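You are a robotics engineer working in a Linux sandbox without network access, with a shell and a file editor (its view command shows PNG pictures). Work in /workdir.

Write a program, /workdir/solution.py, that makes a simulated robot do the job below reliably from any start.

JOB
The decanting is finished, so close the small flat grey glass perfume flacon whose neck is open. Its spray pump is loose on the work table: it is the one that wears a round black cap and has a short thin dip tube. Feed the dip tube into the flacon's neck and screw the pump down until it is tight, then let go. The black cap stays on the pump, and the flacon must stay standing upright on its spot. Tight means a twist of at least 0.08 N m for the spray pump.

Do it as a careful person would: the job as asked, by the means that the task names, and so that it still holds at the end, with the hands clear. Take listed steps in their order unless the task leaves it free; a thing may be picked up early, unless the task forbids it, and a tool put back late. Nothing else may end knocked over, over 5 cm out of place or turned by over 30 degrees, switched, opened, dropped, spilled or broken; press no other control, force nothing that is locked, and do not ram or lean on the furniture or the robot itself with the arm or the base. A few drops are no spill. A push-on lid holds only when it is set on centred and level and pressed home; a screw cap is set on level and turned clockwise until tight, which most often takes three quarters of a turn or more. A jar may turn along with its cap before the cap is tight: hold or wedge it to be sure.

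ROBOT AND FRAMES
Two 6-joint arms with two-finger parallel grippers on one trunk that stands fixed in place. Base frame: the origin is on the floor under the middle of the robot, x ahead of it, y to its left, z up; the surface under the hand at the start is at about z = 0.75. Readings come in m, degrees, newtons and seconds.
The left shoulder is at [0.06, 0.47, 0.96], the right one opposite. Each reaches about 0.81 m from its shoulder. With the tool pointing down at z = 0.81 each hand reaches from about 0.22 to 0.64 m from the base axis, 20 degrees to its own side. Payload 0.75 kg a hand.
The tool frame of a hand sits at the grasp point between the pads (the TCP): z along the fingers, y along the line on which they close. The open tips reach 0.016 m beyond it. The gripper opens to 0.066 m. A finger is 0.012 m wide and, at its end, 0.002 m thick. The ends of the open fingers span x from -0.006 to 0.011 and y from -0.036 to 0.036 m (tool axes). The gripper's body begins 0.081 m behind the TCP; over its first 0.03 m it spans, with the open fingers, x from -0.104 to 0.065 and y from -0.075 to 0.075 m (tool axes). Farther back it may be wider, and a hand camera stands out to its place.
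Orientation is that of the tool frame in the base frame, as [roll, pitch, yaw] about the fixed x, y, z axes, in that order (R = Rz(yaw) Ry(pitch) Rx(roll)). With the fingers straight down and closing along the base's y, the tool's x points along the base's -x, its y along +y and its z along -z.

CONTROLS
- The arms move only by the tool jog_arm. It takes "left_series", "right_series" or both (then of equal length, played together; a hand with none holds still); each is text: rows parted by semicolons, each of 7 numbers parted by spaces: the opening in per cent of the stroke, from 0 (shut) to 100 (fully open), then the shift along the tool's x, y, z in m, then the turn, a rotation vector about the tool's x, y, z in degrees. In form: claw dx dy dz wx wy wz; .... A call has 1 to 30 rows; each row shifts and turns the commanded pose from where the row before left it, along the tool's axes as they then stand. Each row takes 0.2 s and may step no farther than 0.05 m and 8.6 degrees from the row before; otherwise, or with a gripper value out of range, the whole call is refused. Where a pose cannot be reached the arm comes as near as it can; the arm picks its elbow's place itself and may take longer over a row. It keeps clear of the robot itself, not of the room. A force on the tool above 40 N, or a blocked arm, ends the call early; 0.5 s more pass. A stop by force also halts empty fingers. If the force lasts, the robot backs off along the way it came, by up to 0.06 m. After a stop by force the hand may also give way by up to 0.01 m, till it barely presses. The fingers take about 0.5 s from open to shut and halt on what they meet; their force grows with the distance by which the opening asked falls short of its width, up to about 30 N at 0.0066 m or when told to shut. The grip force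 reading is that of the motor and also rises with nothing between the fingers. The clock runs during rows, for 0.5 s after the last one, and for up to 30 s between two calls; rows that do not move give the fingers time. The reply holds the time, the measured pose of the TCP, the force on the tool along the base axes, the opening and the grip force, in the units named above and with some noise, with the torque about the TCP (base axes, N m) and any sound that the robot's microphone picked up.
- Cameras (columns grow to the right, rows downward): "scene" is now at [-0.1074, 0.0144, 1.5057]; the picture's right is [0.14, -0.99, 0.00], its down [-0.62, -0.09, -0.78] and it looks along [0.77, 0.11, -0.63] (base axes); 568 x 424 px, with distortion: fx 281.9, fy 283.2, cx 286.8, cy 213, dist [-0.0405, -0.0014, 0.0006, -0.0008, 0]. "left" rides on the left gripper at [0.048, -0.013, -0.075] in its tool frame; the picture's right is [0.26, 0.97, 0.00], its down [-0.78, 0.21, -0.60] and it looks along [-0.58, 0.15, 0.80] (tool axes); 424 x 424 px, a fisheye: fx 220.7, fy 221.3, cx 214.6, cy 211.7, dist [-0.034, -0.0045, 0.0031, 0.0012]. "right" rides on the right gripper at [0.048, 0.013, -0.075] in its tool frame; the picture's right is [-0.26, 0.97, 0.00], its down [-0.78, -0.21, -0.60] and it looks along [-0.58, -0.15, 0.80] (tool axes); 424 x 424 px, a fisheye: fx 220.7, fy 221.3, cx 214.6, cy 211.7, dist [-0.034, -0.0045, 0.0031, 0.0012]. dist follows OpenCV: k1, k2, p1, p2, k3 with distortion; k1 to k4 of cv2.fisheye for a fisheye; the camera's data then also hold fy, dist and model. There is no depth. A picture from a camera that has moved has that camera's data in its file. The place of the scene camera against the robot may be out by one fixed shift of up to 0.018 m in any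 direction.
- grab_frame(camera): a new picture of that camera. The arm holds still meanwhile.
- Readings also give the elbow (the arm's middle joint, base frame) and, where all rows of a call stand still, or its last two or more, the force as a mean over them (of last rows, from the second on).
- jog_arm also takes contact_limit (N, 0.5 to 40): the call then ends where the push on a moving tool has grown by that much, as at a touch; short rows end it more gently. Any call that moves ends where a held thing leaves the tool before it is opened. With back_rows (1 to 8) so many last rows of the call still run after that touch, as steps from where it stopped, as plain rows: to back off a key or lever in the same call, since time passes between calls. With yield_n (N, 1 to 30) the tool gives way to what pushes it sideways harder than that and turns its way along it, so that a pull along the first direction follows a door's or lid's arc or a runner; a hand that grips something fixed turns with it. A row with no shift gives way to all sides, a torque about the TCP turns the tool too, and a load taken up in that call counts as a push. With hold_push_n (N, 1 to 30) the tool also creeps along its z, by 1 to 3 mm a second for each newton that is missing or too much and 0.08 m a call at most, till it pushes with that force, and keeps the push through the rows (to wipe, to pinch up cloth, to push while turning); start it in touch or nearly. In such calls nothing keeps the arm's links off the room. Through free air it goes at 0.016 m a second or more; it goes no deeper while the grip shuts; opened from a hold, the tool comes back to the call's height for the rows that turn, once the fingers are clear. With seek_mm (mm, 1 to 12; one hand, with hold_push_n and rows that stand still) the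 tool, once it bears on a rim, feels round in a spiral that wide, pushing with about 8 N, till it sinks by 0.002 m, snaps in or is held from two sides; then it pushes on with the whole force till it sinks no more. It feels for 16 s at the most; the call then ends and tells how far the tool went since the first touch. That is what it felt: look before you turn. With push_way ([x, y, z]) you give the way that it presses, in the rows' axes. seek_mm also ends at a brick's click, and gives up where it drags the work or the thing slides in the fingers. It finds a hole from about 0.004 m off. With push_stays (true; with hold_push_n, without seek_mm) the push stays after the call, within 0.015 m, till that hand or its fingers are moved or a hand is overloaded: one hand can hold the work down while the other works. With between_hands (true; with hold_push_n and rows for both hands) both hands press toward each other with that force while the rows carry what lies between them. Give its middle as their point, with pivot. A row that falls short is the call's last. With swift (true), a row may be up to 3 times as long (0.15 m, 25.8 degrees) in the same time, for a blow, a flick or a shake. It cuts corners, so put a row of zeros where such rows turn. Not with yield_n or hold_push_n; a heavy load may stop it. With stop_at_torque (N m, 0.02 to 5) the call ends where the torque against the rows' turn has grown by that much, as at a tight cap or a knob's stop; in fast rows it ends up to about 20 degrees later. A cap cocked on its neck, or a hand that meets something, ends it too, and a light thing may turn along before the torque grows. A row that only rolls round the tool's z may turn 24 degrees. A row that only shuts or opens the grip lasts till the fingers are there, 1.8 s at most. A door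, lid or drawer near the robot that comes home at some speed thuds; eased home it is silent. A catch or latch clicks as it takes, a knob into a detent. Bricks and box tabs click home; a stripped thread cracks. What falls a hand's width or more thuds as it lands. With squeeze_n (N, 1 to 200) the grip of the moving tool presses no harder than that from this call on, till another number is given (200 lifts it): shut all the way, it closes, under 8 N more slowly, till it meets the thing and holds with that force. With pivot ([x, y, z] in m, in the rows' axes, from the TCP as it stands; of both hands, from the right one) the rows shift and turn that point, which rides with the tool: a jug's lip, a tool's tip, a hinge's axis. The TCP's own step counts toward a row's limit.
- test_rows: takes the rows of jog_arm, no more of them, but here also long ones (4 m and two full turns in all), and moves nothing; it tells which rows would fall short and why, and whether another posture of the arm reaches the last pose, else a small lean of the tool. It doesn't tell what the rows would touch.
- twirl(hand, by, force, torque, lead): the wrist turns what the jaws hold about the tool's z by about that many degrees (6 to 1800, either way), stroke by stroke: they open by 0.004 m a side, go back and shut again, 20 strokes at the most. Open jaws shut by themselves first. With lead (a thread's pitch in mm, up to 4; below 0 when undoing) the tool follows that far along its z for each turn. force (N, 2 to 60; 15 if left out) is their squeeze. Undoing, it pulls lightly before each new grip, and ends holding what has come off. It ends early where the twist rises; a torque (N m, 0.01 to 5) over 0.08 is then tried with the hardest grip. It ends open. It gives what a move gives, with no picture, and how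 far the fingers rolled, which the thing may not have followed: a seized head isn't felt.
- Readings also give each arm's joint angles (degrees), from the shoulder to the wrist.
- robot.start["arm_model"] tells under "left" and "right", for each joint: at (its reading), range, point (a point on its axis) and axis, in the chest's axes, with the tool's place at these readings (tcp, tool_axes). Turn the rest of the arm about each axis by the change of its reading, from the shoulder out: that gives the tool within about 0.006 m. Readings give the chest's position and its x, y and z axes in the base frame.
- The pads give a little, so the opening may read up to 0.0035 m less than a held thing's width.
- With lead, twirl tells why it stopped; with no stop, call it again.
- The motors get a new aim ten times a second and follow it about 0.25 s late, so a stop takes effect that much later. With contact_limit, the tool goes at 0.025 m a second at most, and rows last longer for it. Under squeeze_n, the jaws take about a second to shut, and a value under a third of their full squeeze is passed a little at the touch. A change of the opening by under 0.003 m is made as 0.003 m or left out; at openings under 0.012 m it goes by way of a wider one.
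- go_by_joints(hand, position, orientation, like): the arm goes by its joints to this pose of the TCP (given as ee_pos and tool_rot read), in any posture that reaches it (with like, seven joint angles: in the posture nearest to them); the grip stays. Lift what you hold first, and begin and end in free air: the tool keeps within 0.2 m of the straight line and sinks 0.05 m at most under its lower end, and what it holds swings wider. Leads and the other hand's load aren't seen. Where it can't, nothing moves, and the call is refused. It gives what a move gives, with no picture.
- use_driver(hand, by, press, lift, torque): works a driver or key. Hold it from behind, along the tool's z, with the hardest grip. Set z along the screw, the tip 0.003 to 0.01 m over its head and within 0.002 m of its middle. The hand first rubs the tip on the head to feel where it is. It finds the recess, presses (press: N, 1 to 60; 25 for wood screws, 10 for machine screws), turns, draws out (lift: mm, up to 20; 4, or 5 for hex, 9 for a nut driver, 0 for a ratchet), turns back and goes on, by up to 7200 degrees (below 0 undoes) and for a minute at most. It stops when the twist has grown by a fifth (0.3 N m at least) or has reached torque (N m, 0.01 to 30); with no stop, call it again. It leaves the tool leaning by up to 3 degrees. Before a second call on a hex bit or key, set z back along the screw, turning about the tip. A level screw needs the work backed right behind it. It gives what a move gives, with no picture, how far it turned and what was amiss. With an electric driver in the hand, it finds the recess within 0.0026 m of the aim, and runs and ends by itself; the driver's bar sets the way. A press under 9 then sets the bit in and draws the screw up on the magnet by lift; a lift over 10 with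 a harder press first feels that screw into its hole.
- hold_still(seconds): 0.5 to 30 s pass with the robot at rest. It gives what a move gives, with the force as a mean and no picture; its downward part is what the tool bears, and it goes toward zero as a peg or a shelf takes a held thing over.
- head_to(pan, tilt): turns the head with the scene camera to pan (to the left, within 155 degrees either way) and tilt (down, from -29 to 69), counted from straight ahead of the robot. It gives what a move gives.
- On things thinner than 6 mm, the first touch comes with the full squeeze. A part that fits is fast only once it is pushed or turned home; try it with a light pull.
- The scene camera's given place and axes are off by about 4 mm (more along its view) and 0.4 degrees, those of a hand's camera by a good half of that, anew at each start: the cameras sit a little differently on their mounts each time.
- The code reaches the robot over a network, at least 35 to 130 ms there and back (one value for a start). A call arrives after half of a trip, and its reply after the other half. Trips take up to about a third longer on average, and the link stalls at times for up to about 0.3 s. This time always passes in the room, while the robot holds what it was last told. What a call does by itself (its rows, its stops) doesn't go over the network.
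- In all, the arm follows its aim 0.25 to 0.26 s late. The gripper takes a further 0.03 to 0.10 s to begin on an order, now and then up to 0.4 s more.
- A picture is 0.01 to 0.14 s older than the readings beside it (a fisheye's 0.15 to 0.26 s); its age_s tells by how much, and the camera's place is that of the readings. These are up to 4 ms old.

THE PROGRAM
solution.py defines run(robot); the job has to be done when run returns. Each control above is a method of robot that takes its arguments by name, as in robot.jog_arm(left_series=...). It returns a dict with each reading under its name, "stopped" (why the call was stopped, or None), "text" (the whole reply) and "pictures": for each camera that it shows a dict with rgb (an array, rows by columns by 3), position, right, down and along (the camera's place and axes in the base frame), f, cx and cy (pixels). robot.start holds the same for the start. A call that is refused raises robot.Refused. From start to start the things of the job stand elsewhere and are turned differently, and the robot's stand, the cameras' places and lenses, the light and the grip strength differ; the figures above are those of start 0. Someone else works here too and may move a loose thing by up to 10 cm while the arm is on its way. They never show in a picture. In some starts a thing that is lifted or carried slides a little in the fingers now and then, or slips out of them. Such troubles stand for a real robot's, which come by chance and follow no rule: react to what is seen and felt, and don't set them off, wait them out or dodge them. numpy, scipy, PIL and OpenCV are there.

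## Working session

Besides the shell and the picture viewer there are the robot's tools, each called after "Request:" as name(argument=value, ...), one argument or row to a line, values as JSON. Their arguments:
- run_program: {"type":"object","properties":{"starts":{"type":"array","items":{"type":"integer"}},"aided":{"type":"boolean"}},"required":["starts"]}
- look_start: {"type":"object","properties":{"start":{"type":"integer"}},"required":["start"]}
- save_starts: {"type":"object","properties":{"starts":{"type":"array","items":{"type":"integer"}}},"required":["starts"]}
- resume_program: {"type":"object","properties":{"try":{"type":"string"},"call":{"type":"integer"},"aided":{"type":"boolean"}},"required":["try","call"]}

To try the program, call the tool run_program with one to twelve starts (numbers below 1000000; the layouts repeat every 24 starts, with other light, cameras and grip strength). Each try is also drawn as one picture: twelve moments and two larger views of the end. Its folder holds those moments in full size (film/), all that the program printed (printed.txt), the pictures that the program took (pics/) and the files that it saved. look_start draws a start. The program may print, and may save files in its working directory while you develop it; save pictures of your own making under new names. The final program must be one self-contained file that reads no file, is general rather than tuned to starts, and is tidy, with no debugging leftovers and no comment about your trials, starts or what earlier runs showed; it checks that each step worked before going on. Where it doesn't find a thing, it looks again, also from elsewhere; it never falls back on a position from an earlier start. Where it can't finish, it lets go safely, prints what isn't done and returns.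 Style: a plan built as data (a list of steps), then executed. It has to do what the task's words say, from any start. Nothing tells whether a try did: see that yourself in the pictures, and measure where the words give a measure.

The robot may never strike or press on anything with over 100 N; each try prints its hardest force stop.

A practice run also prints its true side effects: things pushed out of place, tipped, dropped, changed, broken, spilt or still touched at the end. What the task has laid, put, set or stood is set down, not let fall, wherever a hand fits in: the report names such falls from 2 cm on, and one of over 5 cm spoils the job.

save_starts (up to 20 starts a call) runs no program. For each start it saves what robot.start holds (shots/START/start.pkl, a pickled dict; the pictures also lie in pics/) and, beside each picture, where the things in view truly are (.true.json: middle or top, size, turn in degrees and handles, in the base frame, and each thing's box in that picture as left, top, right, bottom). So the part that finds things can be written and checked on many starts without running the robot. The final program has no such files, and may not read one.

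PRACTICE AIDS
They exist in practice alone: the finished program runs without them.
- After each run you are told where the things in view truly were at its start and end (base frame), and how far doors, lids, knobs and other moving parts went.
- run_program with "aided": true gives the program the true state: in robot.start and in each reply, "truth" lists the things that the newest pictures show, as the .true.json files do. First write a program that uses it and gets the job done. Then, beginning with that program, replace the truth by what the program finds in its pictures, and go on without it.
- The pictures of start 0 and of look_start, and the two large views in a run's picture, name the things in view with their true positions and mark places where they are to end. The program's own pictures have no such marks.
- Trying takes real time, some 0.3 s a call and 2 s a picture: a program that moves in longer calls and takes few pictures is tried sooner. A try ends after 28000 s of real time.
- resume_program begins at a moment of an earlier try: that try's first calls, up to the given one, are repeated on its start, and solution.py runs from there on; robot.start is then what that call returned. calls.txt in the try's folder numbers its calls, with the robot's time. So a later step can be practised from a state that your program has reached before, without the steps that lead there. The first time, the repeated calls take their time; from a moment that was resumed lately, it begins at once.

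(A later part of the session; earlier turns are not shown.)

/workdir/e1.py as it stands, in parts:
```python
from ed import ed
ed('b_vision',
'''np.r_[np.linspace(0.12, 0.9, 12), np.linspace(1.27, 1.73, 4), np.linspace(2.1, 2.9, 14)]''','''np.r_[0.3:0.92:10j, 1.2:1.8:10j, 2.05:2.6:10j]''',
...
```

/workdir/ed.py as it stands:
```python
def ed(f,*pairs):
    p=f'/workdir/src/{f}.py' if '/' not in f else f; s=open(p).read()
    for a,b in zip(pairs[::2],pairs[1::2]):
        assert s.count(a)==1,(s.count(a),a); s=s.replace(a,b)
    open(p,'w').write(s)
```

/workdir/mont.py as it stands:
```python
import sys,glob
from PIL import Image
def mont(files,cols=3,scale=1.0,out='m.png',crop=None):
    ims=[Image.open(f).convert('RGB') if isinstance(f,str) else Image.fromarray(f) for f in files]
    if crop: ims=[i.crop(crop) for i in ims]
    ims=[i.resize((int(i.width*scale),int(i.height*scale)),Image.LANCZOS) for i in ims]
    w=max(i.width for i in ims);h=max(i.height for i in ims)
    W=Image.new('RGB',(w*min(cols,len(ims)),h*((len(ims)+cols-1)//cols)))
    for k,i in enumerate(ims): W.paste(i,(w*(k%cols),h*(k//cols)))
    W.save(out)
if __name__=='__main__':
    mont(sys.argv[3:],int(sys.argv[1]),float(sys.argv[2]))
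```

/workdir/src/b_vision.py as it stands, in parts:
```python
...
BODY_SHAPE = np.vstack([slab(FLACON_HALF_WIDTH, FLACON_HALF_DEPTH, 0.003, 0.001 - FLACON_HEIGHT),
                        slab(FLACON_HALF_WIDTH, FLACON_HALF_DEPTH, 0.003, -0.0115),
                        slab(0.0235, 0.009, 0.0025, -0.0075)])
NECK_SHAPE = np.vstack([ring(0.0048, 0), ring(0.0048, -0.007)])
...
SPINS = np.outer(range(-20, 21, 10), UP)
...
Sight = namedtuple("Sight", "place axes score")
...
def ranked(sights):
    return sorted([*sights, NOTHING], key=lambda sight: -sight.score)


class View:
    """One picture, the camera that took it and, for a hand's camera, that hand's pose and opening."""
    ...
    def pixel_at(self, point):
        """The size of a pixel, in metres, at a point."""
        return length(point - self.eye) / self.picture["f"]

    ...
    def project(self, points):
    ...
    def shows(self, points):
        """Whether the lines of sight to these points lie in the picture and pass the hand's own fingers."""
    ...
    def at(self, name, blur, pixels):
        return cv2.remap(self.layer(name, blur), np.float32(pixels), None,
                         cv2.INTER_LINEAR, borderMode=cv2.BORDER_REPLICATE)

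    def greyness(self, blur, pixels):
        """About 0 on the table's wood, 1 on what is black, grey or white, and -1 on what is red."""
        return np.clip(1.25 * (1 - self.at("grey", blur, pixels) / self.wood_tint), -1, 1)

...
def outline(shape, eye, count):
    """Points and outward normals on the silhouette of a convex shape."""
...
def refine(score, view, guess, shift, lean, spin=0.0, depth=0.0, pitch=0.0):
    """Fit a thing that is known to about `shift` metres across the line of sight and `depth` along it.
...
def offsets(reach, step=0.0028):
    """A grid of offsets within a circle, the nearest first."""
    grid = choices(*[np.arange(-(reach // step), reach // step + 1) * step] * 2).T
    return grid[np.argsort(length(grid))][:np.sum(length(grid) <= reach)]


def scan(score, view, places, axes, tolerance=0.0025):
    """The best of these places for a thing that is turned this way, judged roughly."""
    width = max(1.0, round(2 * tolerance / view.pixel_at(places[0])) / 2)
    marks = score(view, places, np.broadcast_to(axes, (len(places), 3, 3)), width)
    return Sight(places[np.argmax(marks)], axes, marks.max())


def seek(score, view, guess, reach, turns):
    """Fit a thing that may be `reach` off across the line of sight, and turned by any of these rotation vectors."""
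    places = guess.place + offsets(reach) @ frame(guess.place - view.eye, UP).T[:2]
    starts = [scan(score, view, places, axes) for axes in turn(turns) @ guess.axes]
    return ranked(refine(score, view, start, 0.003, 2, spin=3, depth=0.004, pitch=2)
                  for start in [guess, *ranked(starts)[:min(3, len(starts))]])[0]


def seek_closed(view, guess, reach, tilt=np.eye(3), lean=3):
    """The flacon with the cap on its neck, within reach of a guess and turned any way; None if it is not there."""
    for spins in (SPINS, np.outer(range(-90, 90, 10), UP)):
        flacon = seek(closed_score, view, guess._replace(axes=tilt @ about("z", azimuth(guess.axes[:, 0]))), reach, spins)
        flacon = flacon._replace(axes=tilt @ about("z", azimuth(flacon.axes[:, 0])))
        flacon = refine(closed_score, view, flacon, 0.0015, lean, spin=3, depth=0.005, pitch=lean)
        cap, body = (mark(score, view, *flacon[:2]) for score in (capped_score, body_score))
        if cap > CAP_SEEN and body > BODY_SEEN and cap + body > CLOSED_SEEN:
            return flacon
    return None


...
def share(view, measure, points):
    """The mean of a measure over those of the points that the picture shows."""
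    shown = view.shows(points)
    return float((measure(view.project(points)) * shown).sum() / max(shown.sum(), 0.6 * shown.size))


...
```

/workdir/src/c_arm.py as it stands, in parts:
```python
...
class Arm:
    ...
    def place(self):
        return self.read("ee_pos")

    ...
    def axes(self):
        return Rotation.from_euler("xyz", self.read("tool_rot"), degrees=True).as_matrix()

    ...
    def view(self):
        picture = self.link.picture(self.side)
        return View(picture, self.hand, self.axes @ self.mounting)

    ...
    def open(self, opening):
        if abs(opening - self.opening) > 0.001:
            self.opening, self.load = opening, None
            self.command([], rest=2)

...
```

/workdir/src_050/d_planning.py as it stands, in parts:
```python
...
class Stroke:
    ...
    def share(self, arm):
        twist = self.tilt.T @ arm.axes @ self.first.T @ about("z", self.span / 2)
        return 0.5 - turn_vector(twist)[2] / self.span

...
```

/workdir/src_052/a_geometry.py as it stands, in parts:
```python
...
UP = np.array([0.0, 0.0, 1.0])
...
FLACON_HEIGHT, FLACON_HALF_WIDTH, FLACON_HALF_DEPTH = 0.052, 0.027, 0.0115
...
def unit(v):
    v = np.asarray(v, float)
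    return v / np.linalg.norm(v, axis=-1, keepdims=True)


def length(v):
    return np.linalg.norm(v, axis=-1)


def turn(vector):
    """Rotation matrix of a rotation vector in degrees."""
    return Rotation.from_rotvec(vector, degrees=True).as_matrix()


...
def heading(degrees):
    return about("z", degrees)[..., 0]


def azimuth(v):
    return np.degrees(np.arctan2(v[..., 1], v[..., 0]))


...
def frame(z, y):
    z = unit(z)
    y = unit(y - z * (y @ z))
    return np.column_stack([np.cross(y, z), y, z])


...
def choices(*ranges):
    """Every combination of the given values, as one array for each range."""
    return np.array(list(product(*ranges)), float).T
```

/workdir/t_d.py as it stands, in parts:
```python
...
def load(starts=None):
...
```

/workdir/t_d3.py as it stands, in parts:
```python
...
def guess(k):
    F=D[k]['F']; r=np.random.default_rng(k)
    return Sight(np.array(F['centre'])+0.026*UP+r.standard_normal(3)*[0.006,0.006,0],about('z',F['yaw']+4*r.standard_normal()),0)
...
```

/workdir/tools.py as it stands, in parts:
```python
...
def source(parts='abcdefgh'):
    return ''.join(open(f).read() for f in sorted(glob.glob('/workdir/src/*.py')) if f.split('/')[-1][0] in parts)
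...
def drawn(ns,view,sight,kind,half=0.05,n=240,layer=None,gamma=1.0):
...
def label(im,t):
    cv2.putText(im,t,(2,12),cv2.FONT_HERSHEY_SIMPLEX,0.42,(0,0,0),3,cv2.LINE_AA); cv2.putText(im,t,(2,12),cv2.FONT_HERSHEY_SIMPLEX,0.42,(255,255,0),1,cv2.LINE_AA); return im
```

View /workdir/m.png

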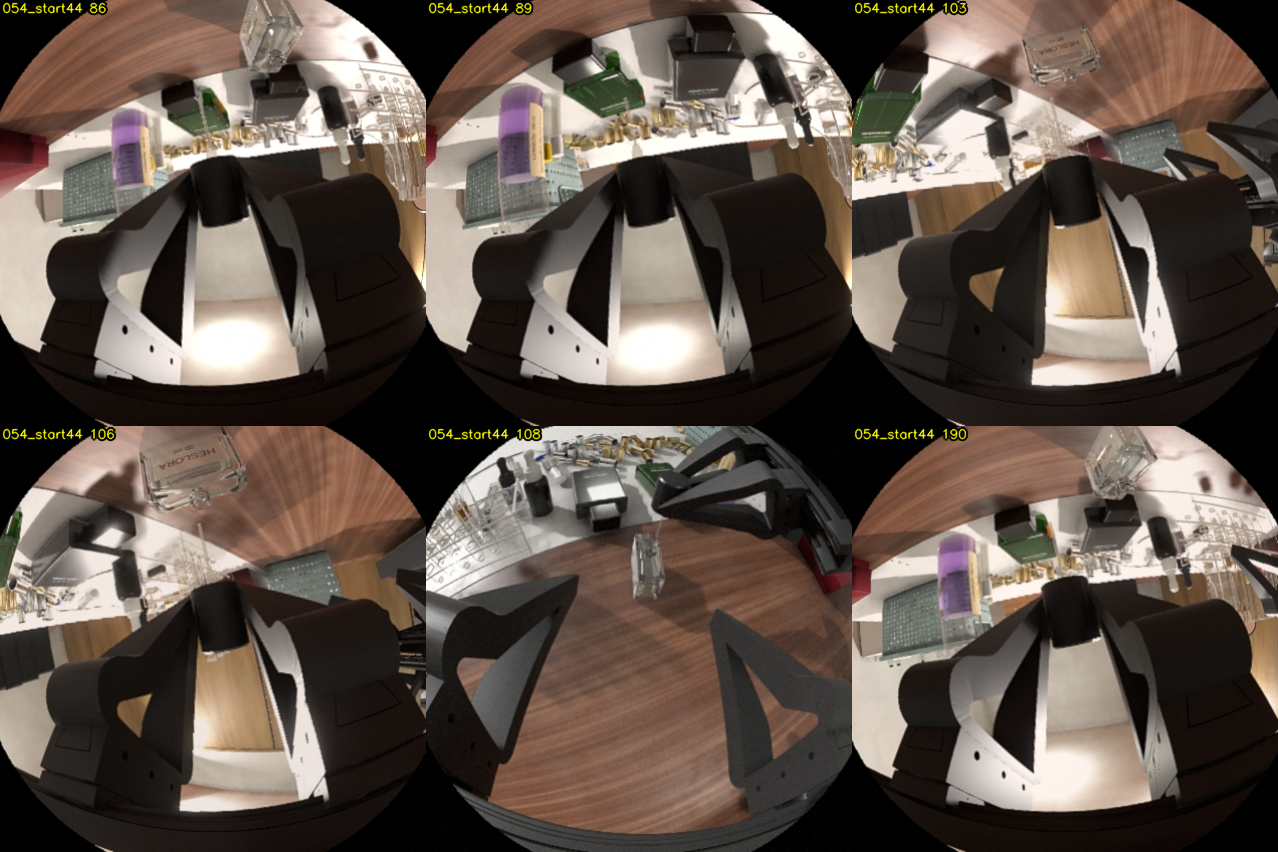

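```bash
cd /workdir && export OMP_NUM_THREADS=1 && grep -E "plan_feed \(|seek flacon|^setback|  flacon .*yaw|seek pump|sight_mouth" runs/054_start44/debug.txt | sed -n '/plan_feed/,$p' | grep -A12 "plan_feed" | grep -vE "^--" | cut -c1-150 | awk '/plan_feed/{n++} n>=3' | grep -E "plan_feed|seek flacon|setback|seek pump" | head -60; ls runs | cut -c1-3 | uniq -c | tail -25 | tr '\n' ' '; du -sh runs; df -h . | tail -1
```

```text
    plan_feed (np.int64(340), array([0.476, 0.009, 0.853]), array([ 0.24, -0.91, -0.34]), array([ 0.09, -0.33,  0.94]))
      seek flacon 0.65 moved [18.3 22.7  1.5] err [21.2  6.3  1.5] ax [ 0.01 -0.03  1.  ]
      seek flacon 0.35 moved [25.2  2.1 25.3] err [ 28.1 -14.2  25.3] ax [0.01 0.04 1.  ]
      seek pump 0.60 moved [ 7.8 -6.3 -2.1] err [-4.  20.  -1.9] ax [ 0.25 -0.02 -0.97]
      seek pump 0.65 moved [ 4.  -0.4 -1. ] err [-7.9 25.9 -0.9] ax [-0.05  0.   -1.  ]
      seek pump 0.38 moved [11.6 -8.8  8.9] err [-37.3  44.4 -26.8] ax [ 0.14  0.13 -0.98]
    plan_feed (np.int64(10), array([ 0.481, -0.038,  0.849]), array([ 0.22, -0.84, -0.5 ]), array([ 0.13, -0.48,  0.87]))
      seek flacon 0.73 moved [14.6 17.8  5. ] err [16.2  3.7  5. ] ax [-0.02  0.    1.  ]
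      seek flacon 0.32 moved [ 16.2 -18.8  16. ] err [ 17.8 -32.9  16. ] ax [0.01 0.02 1.  ]
setback: the flacon is not where it was seen
      seek pump 1.17 moved [ 2.4  0.6 -4.5] err [ 0.7  5.4 -5.6] ax [-0.75 -0.34 -0.57]
      seek pump 1.10 moved [0.1 0.2 1.4] err [-6.  12.7 -4.3] ax [-0.26  0.97 -0.  ]
      seek pump 1.17 moved [ 1.1  2.  -2.7] err [-5.4 12.2 -4. ] ax [-0.26  0.97  0.01]
    plan_feed (np.int64(60), array([ 0.412, -0.083,  0.867]), array([ 0.66, -0.38, -0.64]), array([ 0.56, -0.32,  0.77]))
      seek flacon 0.74 moved [-5.3  8.9 -0.8] err [-6.6 -2.6 -0.8] ax [-0.    0.02  1.  ]
      seek flacon 0.47 moved [-12.2   4.9 -17.2] err [-13.5  -6.6 -17.2] ax [-0.03  0.04  1.  ]
      seek pump 0.74 moved [ 0.3  3.2 -0.1] err [-16.1   1.3 -13.1] ax [ 0.04  0.08 -1.  ]
      seek pump 0.69 moved [ 0.3  3.3 -0. ] err [-17.1   1.4 -13. ] ax [ 0.04  0.08 -1.  ]
      seek pump 0.64 moved [ 0.6 -2.8  0.6] err [-7.2  0.1 -1.3] ax [ 0.02  0.09 -1.  ]
    plan_feed (np.int64(20), array([ 0.484, -0.071,  0.823]), array([ 0.22, -0.84, -0.5 ]), array([ 0.13, -0.48,  0.87]))
      seek flacon 0.81 moved [11.  22.   5.3] err [13.1  5.5  5.3] ax [-0.03  0.02  1.  ]
      seek flacon 0.32 moved [ 25.5 -17.6  16. ] err [ 27.6 -34.2  16. ] ax [ 0.02 -0.01  1.  ]
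      seek pump 0.45 moved [ 2.6  1.9 -1. ] err [-26.2  25.7  -8.3] ax [-0.04  0.03 -1.  ]
      seek pump 0.51 moved [ 6.3  2.3 -0.6] err [-22.5  26.1  -7.9] ax [ 0.14 -0.01 -0.99]
      seek pump 0.53 moved [ 9.6 -4.2  7.8] err [-59.   72.9 -11. ] ax [ 0.09  0.11 -0.99]
    plan_feed (np.int64(350), array([0.478, 0.001, 0.88 ]), array([ 0.22, -0.84, -0.5 ]), array([ 0.13, -0.48,  0.87]))
      seek flacon 0.65 moved [18.  17.5  7.3] err [19.3  3.5  7.3] ax [-0.   -0.02  1.  ]
      seek flacon 0.27 moved [21.8 -1.4 21.6] err [ 23.1 -15.5  21.6] ax [0.04 0.02 1.  ]
setback: the flacon is not where it was seen
    plan_feed (np.int64(320), array([0.472, 0.014, 0.853]), array([ 0.24, -0.91, -0.34]), array([ 0.09, -0.33,  0.94]))
      seek flacon 0.67 moved [23.7 18.6  3.2] err [22.   7.1  3.2] ax [-0.   -0.03  1.  ]
      seek flacon 0.41 moved [ 12.3  27.5 -17.8] err [ 10.6  16.  -17.8] ax [0.   0.02 1.  ]
      seek pump 0.95 moved [-1.5 -2.4 -0.4] err [-8.1 18.8  0. ] ax [ 0.09  0.02 -1.  ]
      seek pump 0.95 moved [-1.2 -3.   0. ] err [-7.7 18.5 -0. ] ax [ 0.08  0.02 -1.  ]
      seek pump 0.77 moved [ 2.1  4.7 -9. ] err [20.  11.2 -3.7] ax [-0.04 -0.   -1.  ]
      2 033       1 034       1 035       1 036       1 037       1 038       1 039       1 040       1 041       1 042       1 043       1 044       1 045       1 046       1 047       8 048       1 049       1 050       6 051      12 052       1 053      12 054       1 055       1 056       1 057 4.0G	runs
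/dev/vda        252G  5.7G   76G   7% /
```

```bash
cd /workdir && for r in 047 048 049 050 051 052 053 054; do for d in runs/${r}_*; do s=$(grep -h "^setback" $d/debug.txt 2>/dev/null | cut -c10-45 | sort | uniq -c | tr -s ' ' | tr '\n' ';'); [ -n "$s" ] && echo "${d:5} $s"; done; done
```

```text
048_start27  1 something holds the left arm back; 1 the neck or the tube is out of sight;
048_start28  1 the cap is not to be seen on the fla; 10 the left arm cannot reach there;
048_start29  1 the pump has slipped out of the fing; 8 the pump is not where it was seen; 1 the right arm was stopped: stopped i;
048_start30  10 the left arm cannot reach there; 1 the neck or the tube is out of sight;
048_start31  1 the pump does not run down its threa;
052_start42  1 the cap is not to be seen on the fla; 1 the pump is not to be seen on the ta; 8 the pump is not where it was seen;
052_start44  10 the hand does not come to rest over ;
052_start47  2 the cap is not to be seen on the fla;
054_start29  1 the left arm was stopped: stopped in; 1 the right arm was stopped: stopped i;
054_start44  2 the flacon is not where it was seen; 5 the neck or the tube is out of sight;
054_start51  2 the pump is no longer under the hand; 1 the twist does not reach the flacon;
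054_start53  1 the tube's tip does not settle over ;
```

```bash
cd /workdir && export OMP_NUM_THREADS=1 && cat > t_sf0.py <<'E'
from tools import *
D=[]
for d in sorted(glob.glob('runs/0[3-5]*')):
    try: L,P=pickle.load(open(d+'/log.pkl','rb'))
    except Exception as e: continue
    for e in L:
        if e['op']=='seek' and e['kind']=='flacon' and e.get('step')=='hold the pump over the neck' and e['n'] in P and P[e['n']].get('boxes',{}).get('F'):
            D.append((d[5:],e['n'],P[e['n']],e['guess'],e['out']))
print(len(D), sum(p['hand'][2]<0.03 for _,_,p,_,_ in D)); pickle.dump(D,open('sf.pkl','wb'))
E
python t_sf0.py
cat > t_sf.py <<'E'
from tools import *
import sys,time
exec(source('ab'))
D=pickle.load(open('sf.pkl','rb'))
def old(view,guess):
    s=seek(body_score,view,guess,0.03,SPINS[1:-1]); return refine(open_score,view,s,0.002,1.5,spin=2,depth=0.003,pitch=1)
def boxerr(view,s,box):
    uv=view.project(s.place+np.vstack([BODY_SHAPE,NECK_SHAPE])@s.axes.T); b=np.clip(np.r_[uv.min(0),uv.max(0)],0,423)
    return np.abs(b-box).max()*view.pixel_at(s.place)*1e3
if __name__=='__main__':
    f=globals()[sys.argv[1]]; R=[]; t0=time.time(); part=int(sys.argv[2])
    for i,(d,n,p,g,o) in enumerate(D):
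        if i%2!=part and part<2: continue
        v=View(p,p['hand']); s=f(v,Sight(*g)); e=boxerr(v,s,p['boxes']['F']); R.append((i,s.score,e,p['hand'][2]<0.03,tuple(s)))
        if e>12 or s.score<0.7: print(i,d,n,'feeder' if p['hand'][2]<0.03 else 'watch','score %.2f err %.0f'%(s.score,e),((s.place-g[0])*1e3).round())
    pickle.dump(R,open(f'sf_{sys.argv[1]}_{part}.pkl','wb'))
    a=np.array([r[1:3] for r in R]); print('time',(time.time()-t0)/len(R),'score',np.percentile(a[:,0],[5,25,50]).round(2),'err',np.percentile(a[:,1],[50,75,95]).round(1))
E
(python t_sf.py old 0 > /tmp/o0 & python t_sf.py old 1 > /tmp/o1; wait; cat /tmp/o0 /tmp/o1)
```

```text
0 0Traceback (most recent call last):
Traceback (most recent call last):
  File "/workdir/t_sf.py", line 17, in <module>
    a=np.array([r[1:3] for r in R]); print('time',(time.time()-t0)/len(R),'score',np.percentile(a[:,0],[5,25,50]).round(2),'err',np.percentile(a[:,1],[50,75,95]).round(1))
                                                  ~~~~~~~~~~~~~~~~^~~~~~~
ZeroDivisionError: float division by zero
  File "/workdir/t_sf.py", line 17, in <module>
    a=np.array([r[1:3] for r in R]); print('time',(time.time()-t0)/len(R),'score',np.percentile(a[:,0],[5,25,50]).round(2),'err',np.percentile(a[:,1],[50,75,95]).round(1))
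                                                  ~~~~~~~~~~~~~~~~^~~~~~~
ZeroDivisionError: float division by zero
```

```bash
cd /workdir && export OMP_NUM_THREADS=1 && python - <<'E'
import pickle,json
L,P=pickle.load(open('runs/054_start44/log.pkl','rb'))
print({k:v for k,v in P[86].items() if k not in('rgb',)})
E
ls runs/054_start44 runs/054_start44/pics | head -20; python -c "
import json;d=json.load(open('/workdir/shots/0/pics/000_left.true.json'));print(d['things'][0])"
```

```text
{'position': array([ 0.3535, -0.1414,  0.8827]), 'right': array([0.1542, 0.9682, 0.197 ]), 'down': array([-0.0323, -0.1944,  0.9804]), 'along': array([ 0.9875, -0.1575,  0.0013]), 'f': 220.7, 'cx': 214.6, 'cy': 211.7, 'fy': 221.3, 'dist': array([-0.034 , -0.0045,  0.0031,  0.0012]), 'model': 'fisheye', 'age_s': 0.216, 'n': 86, 'cam': 'right', 'truth': {'F': (array([ 0.494, -0.136,  0.776]), -18.0, 0), 'C': (array([ 0.47 , -0.18 ,  0.879]), -141.0, 4), 'P': (array([ 0.47 , -0.182,  0.854]), -141.0, 4)}, 'boxes': {'F': None, 'C': None, 'P': None}, 'hand': (array([ 0.4419, -0.1551,  0.8781]), array([[-0.5849256 ,  0.00509964,  0.81107092],
       [-0.00612555,  0.99992394, -0.01070467],
       [-0.81106382, -0.01122969, -0.58484987]]), 0.0199)}
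runs/054_start44:
calls.txt
debug.txt
film
film.png
log.pkl
pics
printed.txt
solution.py

runs/054_start44/pics:
000_left.json
000_left.png
000_right.json
000_right.png
000_scene.json
000_scene.png
005_scene.json
005_scene.png
007_right.json
{'name': 'small perfume flacon', 'centre': [0.462, -0.038, 0.776], 'size': [0.054, 0.023, 0.052], 'yaw': -108.0, 'tilt': 0, 'foot_top_z': [0.75, 0.802], 'box': [111, 138, 129, 146]}
```

```bash
cd /workdir && export OMP_NUM_THREADS=1 && sed -i "s/ and P\[e\['n'\]\].get('boxes',{}).get('F')//" t_sf0.py && python t_sf0.py && python - <<'E'
from ed import ed
ed('b_vision','''def seek_closed(''','''def seek_open(view, guess):
    """The flacon with its bare neck and its foot on wood; an arm's readings may put it some centimetres from the guess."""
    basis = frame(guess.place - view.eye, UP).T
    tiles = choices((-0.045, -0.015, 0.015, 0.045), (-0.03, 0, 0.03), (-0.025, 0, 0.025)).T @ basis
    starts = [scan(body_score, view, guess.place + tile + offsets(0.021) @ basis[:2], axes)
              for tile in tiles for axes in turn(SPINS[1:-1]) @ guess.axes]
    fore = heading(azimuth(view.eye - guess.place) + np.linspace(-70, 70, 15)) * 0.04 - FLACON_HEIGHT * UP
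    starts = ranked(start._replace(score=start.score * share(view, view.wood, start.place + fore[None]) ** 0.5) for start in starts)
    sights = [refine(body_score, view, start, 0.003, 2, spin=3, depth=0.004, pitch=2) for start in starts[:6]]
    return ranked(refine(open_score, view, sight, 0.002, 1.5, spin=2, depth=0.003, pitch=1) for sight in sights)[0]


def seek_closed(''')
ed('/workdir/t_sf.py',"""    uv=view.project(s.place+np.vstack([BODY_SHAPE,NECK_SHAPE])@s.axes.T); b=np.clip(np.r_[uv.min(0),uv.max(0)],0,423)
    return np.abs(b-box).max()*view.pixel_at(s.place)*1e3""","""    return 0""","p['boxes']['F']","0","if e>12 or s.score<0.7","if s.score<0.7")
E
(python t_sf.py old 0 > /tmp/o0 & python t_sf.py old 1 > /tmp/o1; wait; cat /tmp/o0 /tmp/o1; python t_sf.py seek_open 0 > /tmp/o0 & python t_sf.py seek_open 1 > /tmp/o1; wait; cat /tmp/o0 /tmp/o1)
cat > t_sf2.py <<'E'
from tools import *
import sys
ns={}; exec(source('ab'),ns); D=pickle.load(open('sf.pkl','rb'))
A,B=[{r[0]:r for k in (0,1) for r in pickle.load(open(f'sf_{f}_{k}.pkl','rb'))} for f in ('old','seek_open')]
ims=[]
for i in sorted(A):
    a,b=A[i],B[i]; d,n,p,g,o=D[i]; v=ns['View'](p,p['hand'])
    da=np.linalg.norm(v.project(a[4][0])-v.project(b[4][0]))*v.pixel_at(a[4][0])*1e3
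    if da>2.5 or abs(a[1]-b[1])>0.12 or b[1]<0.62:
        print(i,d,n,'feeder' if a[3] else 'watch','%.2f -> %.2f  moved %.0f'%(a[1],b[1],da))
        ims+=[label(drawn(ns,v,r[4],'flacon',n=160),'%d %s %.2f'%(i,t,r[1])) for r,t in ((a,'old'),(b,'new'))]
mont(ims[:56],8,1)
E
python t_sf2.py
```

```text
156 78
36 030_start55 481 watch score 0.50 err 0 [ 2. -3. -3.]
38 030_start55 505 watch score 0.47 err 0 [ 14.   7. -11.]
40 030_start55 708 watch score 0.52 err 0 [-1. -3. -2.]
42 030_start55 732 watch score 0.35 err 0 [ 12.   4. -13.]
44 030_start55 816 watch score 0.65 err 0 [ 1. -8. -3.]
46 030_start55 847 watch score 0.61 err 0 [-2. -7. -2.]
146 054_start53 102 watch score 0.69 err 0 [-10.  31.   3.]
time 0.33497692682804203 score [0.6  0.85 0.95] err [0. 0. 0.]
37 030_start55 482 feeder score 0.55 err 0 [15.  2. 14.]
39 030_start55 506 feeder score 0.54 err 0 [ -6.  -7. -14.]
41 030_start55 709 feeder score 0.43 err 0 [13. -6.  9.]
43 030_start55 733 feeder score 0.41 err 0 [ -7.   0. -24.]
45 030_start55 817 feeder score 0.48 err 0 [16. 13.  6.]
47 030_start55 848 feeder score 0.55 err 0 [24. -5. -1.]
53 032_start51 177 feeder score 0.63 err 0 [19. -8.  6.]
103 052_start40 91 feeder score 0.70 err 0 [-4.  5. -8.]
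125 054_start44 173 feeder score 0.61 err 0 [31.  0. 21.]
127 054_start44 190 feeder score 0.60 err 0 [ 16. -19.  15.]
131 054_start44 284 feeder score 0.62 err 0 [ 31. -13.  10.]
133 054_start44 357 feeder score 0.54 err 0 [19. -6. 19.]
155 054_start71 84 feeder score 0.66 err 0 [ 3. 11. -5.]
time 0.3566698661217323 score [0.54 0.81 0.91] err [0. 0. 0.]
36 030_start55 481 watch score 0.59 err 0 [-1. -8. -1.]
38 030_start55 505 watch score 0.54 err 0 [ 19. -17. -32.]
40 030_start55 708 watch score 0.52 err 0 [-0. -3.  1.]
42 030_start55 732 watch score 0.40 err 0 [13. 13. 14.]
44 030_start55 816 watch score 0.66 err 0 [ 1. -8. -3.]
46 030_start55 847 watch score 0.61 err 0 [-2. -7. -2.]
146 054_start53 102 watch score 0.69 err 0 [-10.  37.  -1.]
time 1.2594860211396828 score [0.61 0.86 0.95] err [0. 0. 0.]
35 030_start55 229 feeder score 0.69 err 0 [-23.   3.  19.]
37 030_start55 482 feeder score 0.53 err 0 [16. -7. 21.]
41 030_start55 709 feeder score 0.48 err 0 [ 32.   8. -23.]
45 030_start55 817 feeder score 0.53 err 0 [ 30.  38. -17.]
47 030_start55 848 feeder score 0.59 err 0 [ 14. -15.  28.]
53 032_start51 177 feeder score 0.63 err 0 [ 23. -10.   4.]
115 052_start47 91 feeder score 0.64 err 0 [-11.   3.  48.]
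155 054_start71 84 feeder score 0.66 err 0 [ 3. 11. -5.]
time 1.2320685264391777 score [0.63 0.83 0.93] err [0. 0. 0.]
5 030_start48 175 feeder 0.99 -> 1.14  moved 1
24 030_start54 82 watch 0.82 -> 0.83  moved 4
29 030_start54 213 feeder 0.88 -> 0.93  moved 10
32 030_start55 92 watch 0.72 -> 0.83  moved 4
35 030_start55 229 feeder 0.84 -> 0.69  moved 26
36 030_start55 481 watch 0.50 -> 0.59  moved 6
37 030_start55 482 feeder 0.55 -> 0.53  moved 3
38 030_start55 505 watch 0.47 -> 0.54  moved 2
39 030_start55 506 feeder 0.54 -> 0.89  moved 80
40 030_start55 708 watch 0.52 -> 0.52  moved 2
41 030_start55 709 feeder 0.43 -> 0.48  moved 18
42 030_start55 732 watch 0.35 -> 0.40  moved 19
43 030_start55 733 feeder 0.41 -> 0.83  moved 27
45 030_start55 817 feeder 0.48 -> 0.53  moved 18
46 030_start55 847 watch 0.61 -> 0.61  moved 0
47 030_start55 848 feeder 0.55 -> 0.59  moved 22
60 032_start55 109 watch 0.82 -> 0.89  moved 3
73 048_start27 90 feeder 1.02 -> 1.05  moved 3
115 052_start47 91 feeder 0.73 -> 0.64  moved 43
121 054_start44 86 feeder 0.77 -> 0.75  moved 6
125 054_start44 173 feeder 0.61 -> 0.87  moved 67
127 054_start44 190 feeder 0.60 -> 0.82  moved 19
131 054_start44 284 feeder 0.62 -> 0.75  moved 34
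133 054_start44 357 feeder 0.54 -> 1.05  moved 69
135 054_start44 369 feeder 0.88 -> 1.21  moved 1
143 054_start51 115 feeder 1.00 -> 1.01  moved 3
153 054_start55 93 feeder 0.84 -> 0.79  moved 60
```

View /workdir/m.png

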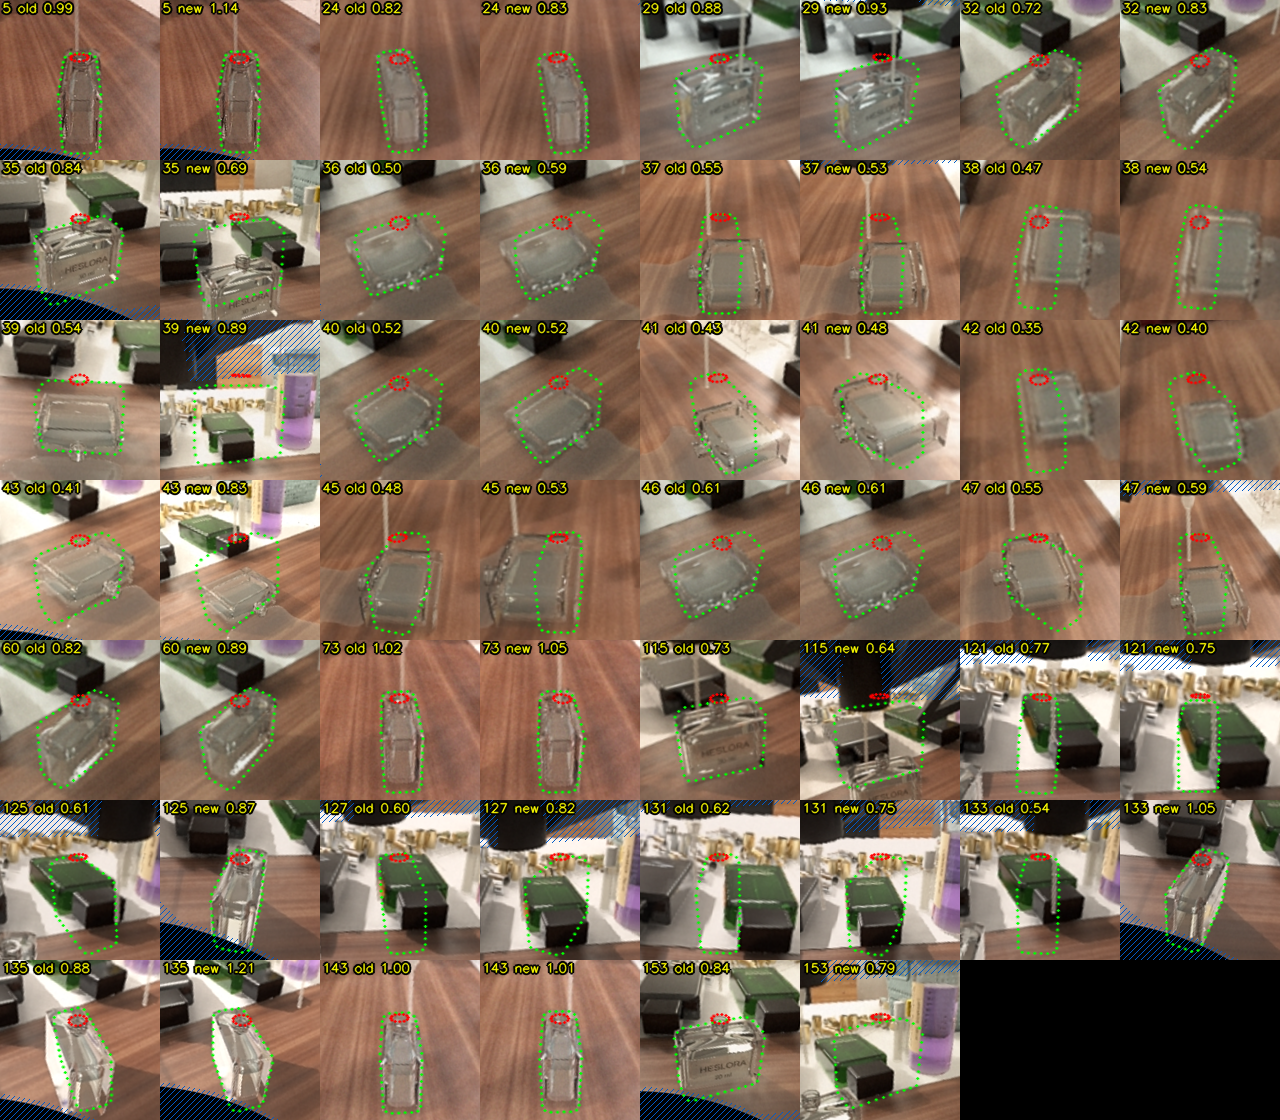

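```bash
cd /workdir && export OMP_NUM_THREADS=1 && python - <<'E'
from ed import ed
ed('b_vision','''    fore = heading(azimuth(view.eye - guess.place) + np.linspace(-70, 70, 15)) * 0.04 - FLACON_HEIGHT * UP
    starts = ranked(start._replace(score=start.score * share(view, view.wood, start.place + fore[None]) ** 0.5) for start in starts)
    sights = [refine(body_score, view, start, 0.003, 2, spin=3, depth=0.004, pitch=2) for start in starts[:6]]
    return ranked(refine(open_score, view, sight, 0.002, 1.5, spin=2, depth=0.003, pitch=1) for sight in sights)[0]
''','''    sights = [refine(body_score, view, start, 0.003, 3, spin=4, depth=0.005, pitch=2) for start in standing(view, starts)[:8]]
    return standing(view, [refine(open_score, view, sight, 0.002, 1.5, spin=2, depth=0.003, pitch=1)
                           for sight in standing(view, sights)[:3]])[0]


def standing(view, sights):
    """Sightings of the flacon, the best first, each marked down unless it is pale glass with wood round its foot."""
    def weigh(sight):
        points, normals = outline(BODY_SHAPE, (view.eye - sight.place) @ sight.axes, 64)
        foot = (points + 0.006 * normals)[points[:, 2] < -0.7 * FLACON_HEIGHT]
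        inside = points.mean(0) + (points - points.mean(0)) * np.array([0.3, 0.6, 0.8])[:, None, None]
        wood = share(view, view.wood, sight.place + foot[None] @ sight.axes.T)
        glass = share(view, partial(view.glass, full=0.35), sight.place + inside @ sight.axes.T)
        if DEBUG: print('%.2f wood %.2f glass %.2f'%(sight.score,wood,glass))
        return sight._replace(score=sight.score * min(1, wood / 0.7) * min(1, glass / 0.85) ** 3)

    return ranked(map(weigh, sights))
DEBUG=0
''')
E
(python t_sf.py seek_open 0 > /tmp/o0 & python t_sf.py seek_open 1 > /tmp/o1; wait; tail -qn1 /tmp/o0 /tmp/o1); python t_sf2.py
```

```text
time 1.1503068208694458 score [0.68 0.84 0.95] err [0. 0. 0.]
time 1.1043566985008044 score [0.56 0.81 0.91] err [0. 0. 0.]
1 030_start48 87 feeder 1.21 -> 0.57  moved 0
3 030_start48 109 feeder 0.99 -> 0.30  moved 57
5 030_start48 175 feeder 0.99 -> 0.66  moved 6
7 030_start48 187 feeder 1.10 -> 0.84  moved 98
29 030_start54 213 feeder 0.88 -> 0.93  moved 10
36 030_start55 481 watch 0.50 -> 0.47  moved 7
37 030_start55 482 feeder 0.55 -> 0.55  moved 0
38 030_start55 505 watch 0.47 -> 0.54  moved 2
39 030_start55 506 feeder 0.54 -> 0.84  moved 80
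40 030_start55 708 watch 0.52 -> 0.76  moved 70
41 030_start55 709 feeder 0.43 -> 0.45  moved 17
42 030_start55 732 watch 0.35 -> 0.41  moved 15
43 030_start55 733 feeder 0.41 -> 0.61  moved 61
45 030_start55 817 feeder 0.48 -> 0.53  moved 18
46 030_start55 847 watch 0.61 -> 0.76  moved 65
47 030_start55 848 feeder 0.55 -> 0.56  moved 0
68 048_start25 86 watch 1.18 -> 0.95  moved 0
73 048_start27 90 feeder 1.02 -> 0.75  moved 3
121 054_start44 86 feeder 0.77 -> 0.87  moved 72
123 054_start44 103 feeder 0.83 -> 0.60  moved 1
125 054_start44 173 feeder 0.61 -> 0.94  moved 66
127 054_start44 190 feeder 0.60 -> 0.67  moved 86
131 054_start44 284 feeder 0.62 -> 0.71  moved 90
133 054_start44 357 feeder 0.54 -> 1.06  moved 69
135 054_start44 369 feeder 0.88 -> 1.21  moved 1
143 054_start51 115 feeder 1.00 -> 1.02  moved 3
155 054_start71 84 feeder 0.66 -> 0.70  moved 5
```

View /workdir/m.png

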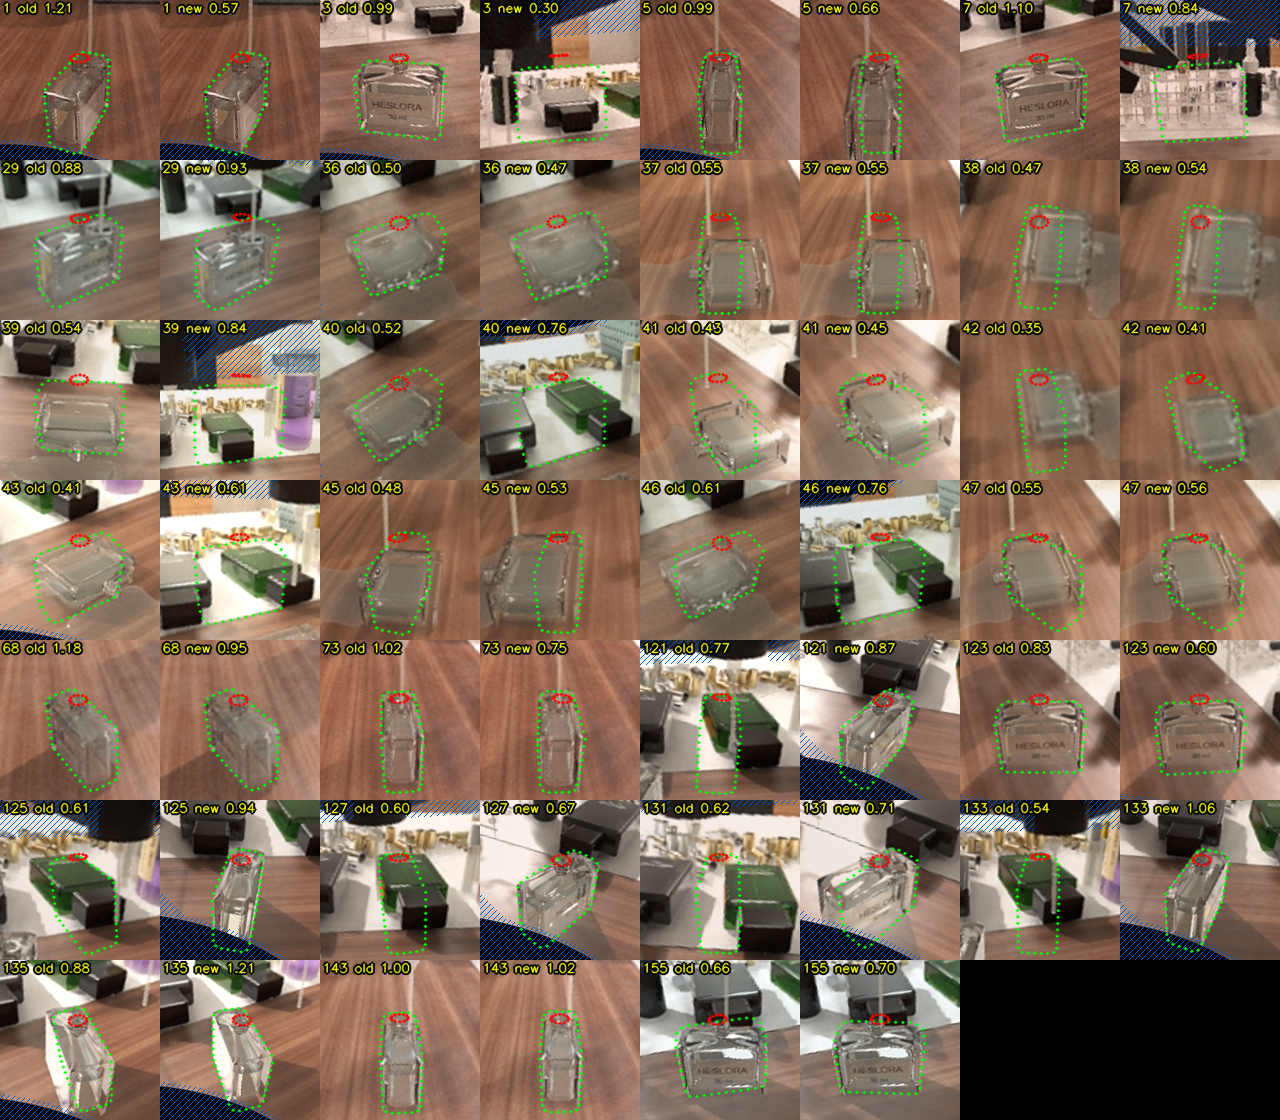

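```bash
cd /workdir && export OMP_NUM_THREADS=1 && cat > t_sf3.py <<'E'
from tools import *
import sys
exec(source('ab'))
D=pickle.load(open('sf.pkl','rb')); part=int(sys.argv[1])
A,B=[{r[0]:r for k in (0,1) for r in pickle.load(open(f'sf_{f}_{k}.pkl','rb'))} for f in ('old','seek_open')]
out={}
for i,(d,n,p,g,o) in enumerate(D):
    if (i//2)%2!=part: continue
    v=View(p,p['hand']); guess=Sight(*g)
    true=None if 36<=i<=47 else Sight(*(B if i in(121,125,127,131,133,135,29) else A)[i][4])
    basis = frame(guess.place - v.eye, UP).T
    tiles = choices((-0.045, -0.015, 0.015, 0.045), (-0.03, 0, 0.03), (-0.025, 0, 0.025)).T @ basis
    starts = ranked(scan(body_score, v, guess.place + tile + offsets(0.021) @ basis[:2], axes) for tile in tiles for axes in turn(SPINS[1:-1]) @ guess.axes)[:-1]
    fine=[]; seen=[]
    for s in starts[:60]:
        if any(length(v.project(s.place)-q)<8 for q in seen): continue
        seen.append(v.project(s.place))
        fine.append(refine(open_score,v,refine(body_score,v,s,0.003,3,spin=4,depth=0.005,pitch=2),0.002,1.5,spin=2,depth=0.003,pitch=1))
        if len(fine)>=10: break
    out[i]=(tuple(true) if true else None,[tuple(s) for s in starts],[tuple(s) for s in fine])
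pickle.dump(out,open(f'sf3_{part}.pkl','wb'))
E
python t_sf3.py 0 & python t_sf3.py 1; wait
cat > t_sf4.py <<'E'
from tools import *
exec(source('ab'))
D=pickle.load(open('sf.pkl','rb')); O={k:v for p in (0,1) for k,v in pickle.load(open(f'sf3_{p}.pkl','rb')).items()}
def feats(view,sight):
    points, normals = outline(BODY_SHAPE, (view.eye - sight.place) @ sight.axes, 64)
    W=lambda P: sight.place+P@sight.axes.T
    out=points+0.006*normals; side=np.abs(normals[:,2])<0.35
    across=unit(np.cross(UP,(view.eye-sight.place)@sight.axes))
    low=points[:,2]<-0.7*FLACON_HEIGHT
    sh=lambda m,P: share(view,m,W(P)[None] if P.ndim==2 else W(P)) if len(P) else 0
    l,r=[sh(view.wood,out[low&(s*normals@across>0.7)]) for s in (1,-1)]
    inside = points.mean(0) + (points - points.mean(0)) * np.array([0.2,0.4, 0.6, 0.8])[:, None, None]
    px=view.project(W(inside)); shn=view.shows(W(inside)); li=(view.at('light',1.0,px)-view.wood_light)[shn]; gr=view.greyness(1.0,px)[shn]
    if len(li)<5: li=gr=np.zeros(5)
    return [sight.score,sh(view.wood,out[low]),min(l,r),max(l,r),np.percentile(li,15),np.median(li),np.percentile(li,85),li.std(),np.median(gr),np.percentile(gr,85),shn.mean()]
T,F=[],[]
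for i,(true,starts,fine) in O.items():
    v=View(D[i][2],D[i][2]['hand'])
    if true: T.append(feats(v,Sight(*true))+[i])
    for s in fine:
        s=Sight(*s)
        if s.score>0.55 and (not true or length(v.project(s.place)-v.project(true[0]))*v.pixel_at(s.place)>0.025) and (true or length(s.place[:2]-D[i][2]['truth']['F'][0][:2])>0.04): F.append(feats(v,s)+[i])
T,F=np.array(T),np.array(F); print(len(T),len(F))
np.set_printoptions(precision=2,floatmode='fixed',sign=' ')
for k,nm in enumerate('score foot minside maxside l15 l50 l85 lstd g50 g85 shown'.split()):
    print('%8s'%nm,np.percentile(T[:,k],[0,2,10,50,90,98,100]),np.percentile(F[:,k],[0,2,10,50,90,98,100]))
pickle.dump((T,F),open('sf4.pkl','wb'))
E
python t_sf4.py
```

```text
144 186
   score [ 0.63  0.68  0.79  0.95  1.13  1.21  1.27] [ 0.55  0.56  0.57  0.66  0.80  0.85  0.88]
    foot [ 0.50  0.67  0.89  1.00  1.00  1.00  1.00] [ 0.20  0.27  0.41  0.64  0.89  1.00  1.00]
 minside [ 0.00  0.00  0.75  1.00  1.00  1.00  1.00] [ 0.00  0.00  0.00  0.15  1.00  1.00  1.00]
 maxside [ 0.55  1.00  1.00  1.00  1.00  1.00  1.00] [ 0.00  0.00  0.00  0.98  1.00  1.00  1.00]
     l15 [-0.19 -0.18 -0.12 -0.01  0.10  0.15  0.19] [-1.59 -1.17 -0.96 -0.29  0.21  0.40  0.46]
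     l50 [-0.10 -0.04 -0.01  0.11  0.24  0.31  0.35] [-0.81 -0.51 -0.21  0.18  0.51  0.58  0.60]
     l85 [ 0.03  0.07  0.12  0.24  0.42  0.48  0.65] [-0.47 -0.15  0.15  0.46  0.71  0.76  0.80]
    lstd [ 0.06  0.08  0.09  0.13  0.19  0.22  0.24] [ 0.11  0.13  0.23  0.44  0.64  0.70  0.77]
     g50 [ 0.04  0.33  0.59  0.95  1.00  1.00  1.00] [-1.00 -0.28  0.10  1.00  1.00  1.00  1.00]
     g85 [ 0.26  0.55  0.80  1.00  1.00  1.00  1.00] [-0.28  0.15  0.53  1.00  1.00  1.00  1.00]
   shown [ 0.95  0.97  1.00  1.00  1.00  1.00  1.00] [ 0.42  0.94  1.00  1.00  1.00  1.00  1.00]
```

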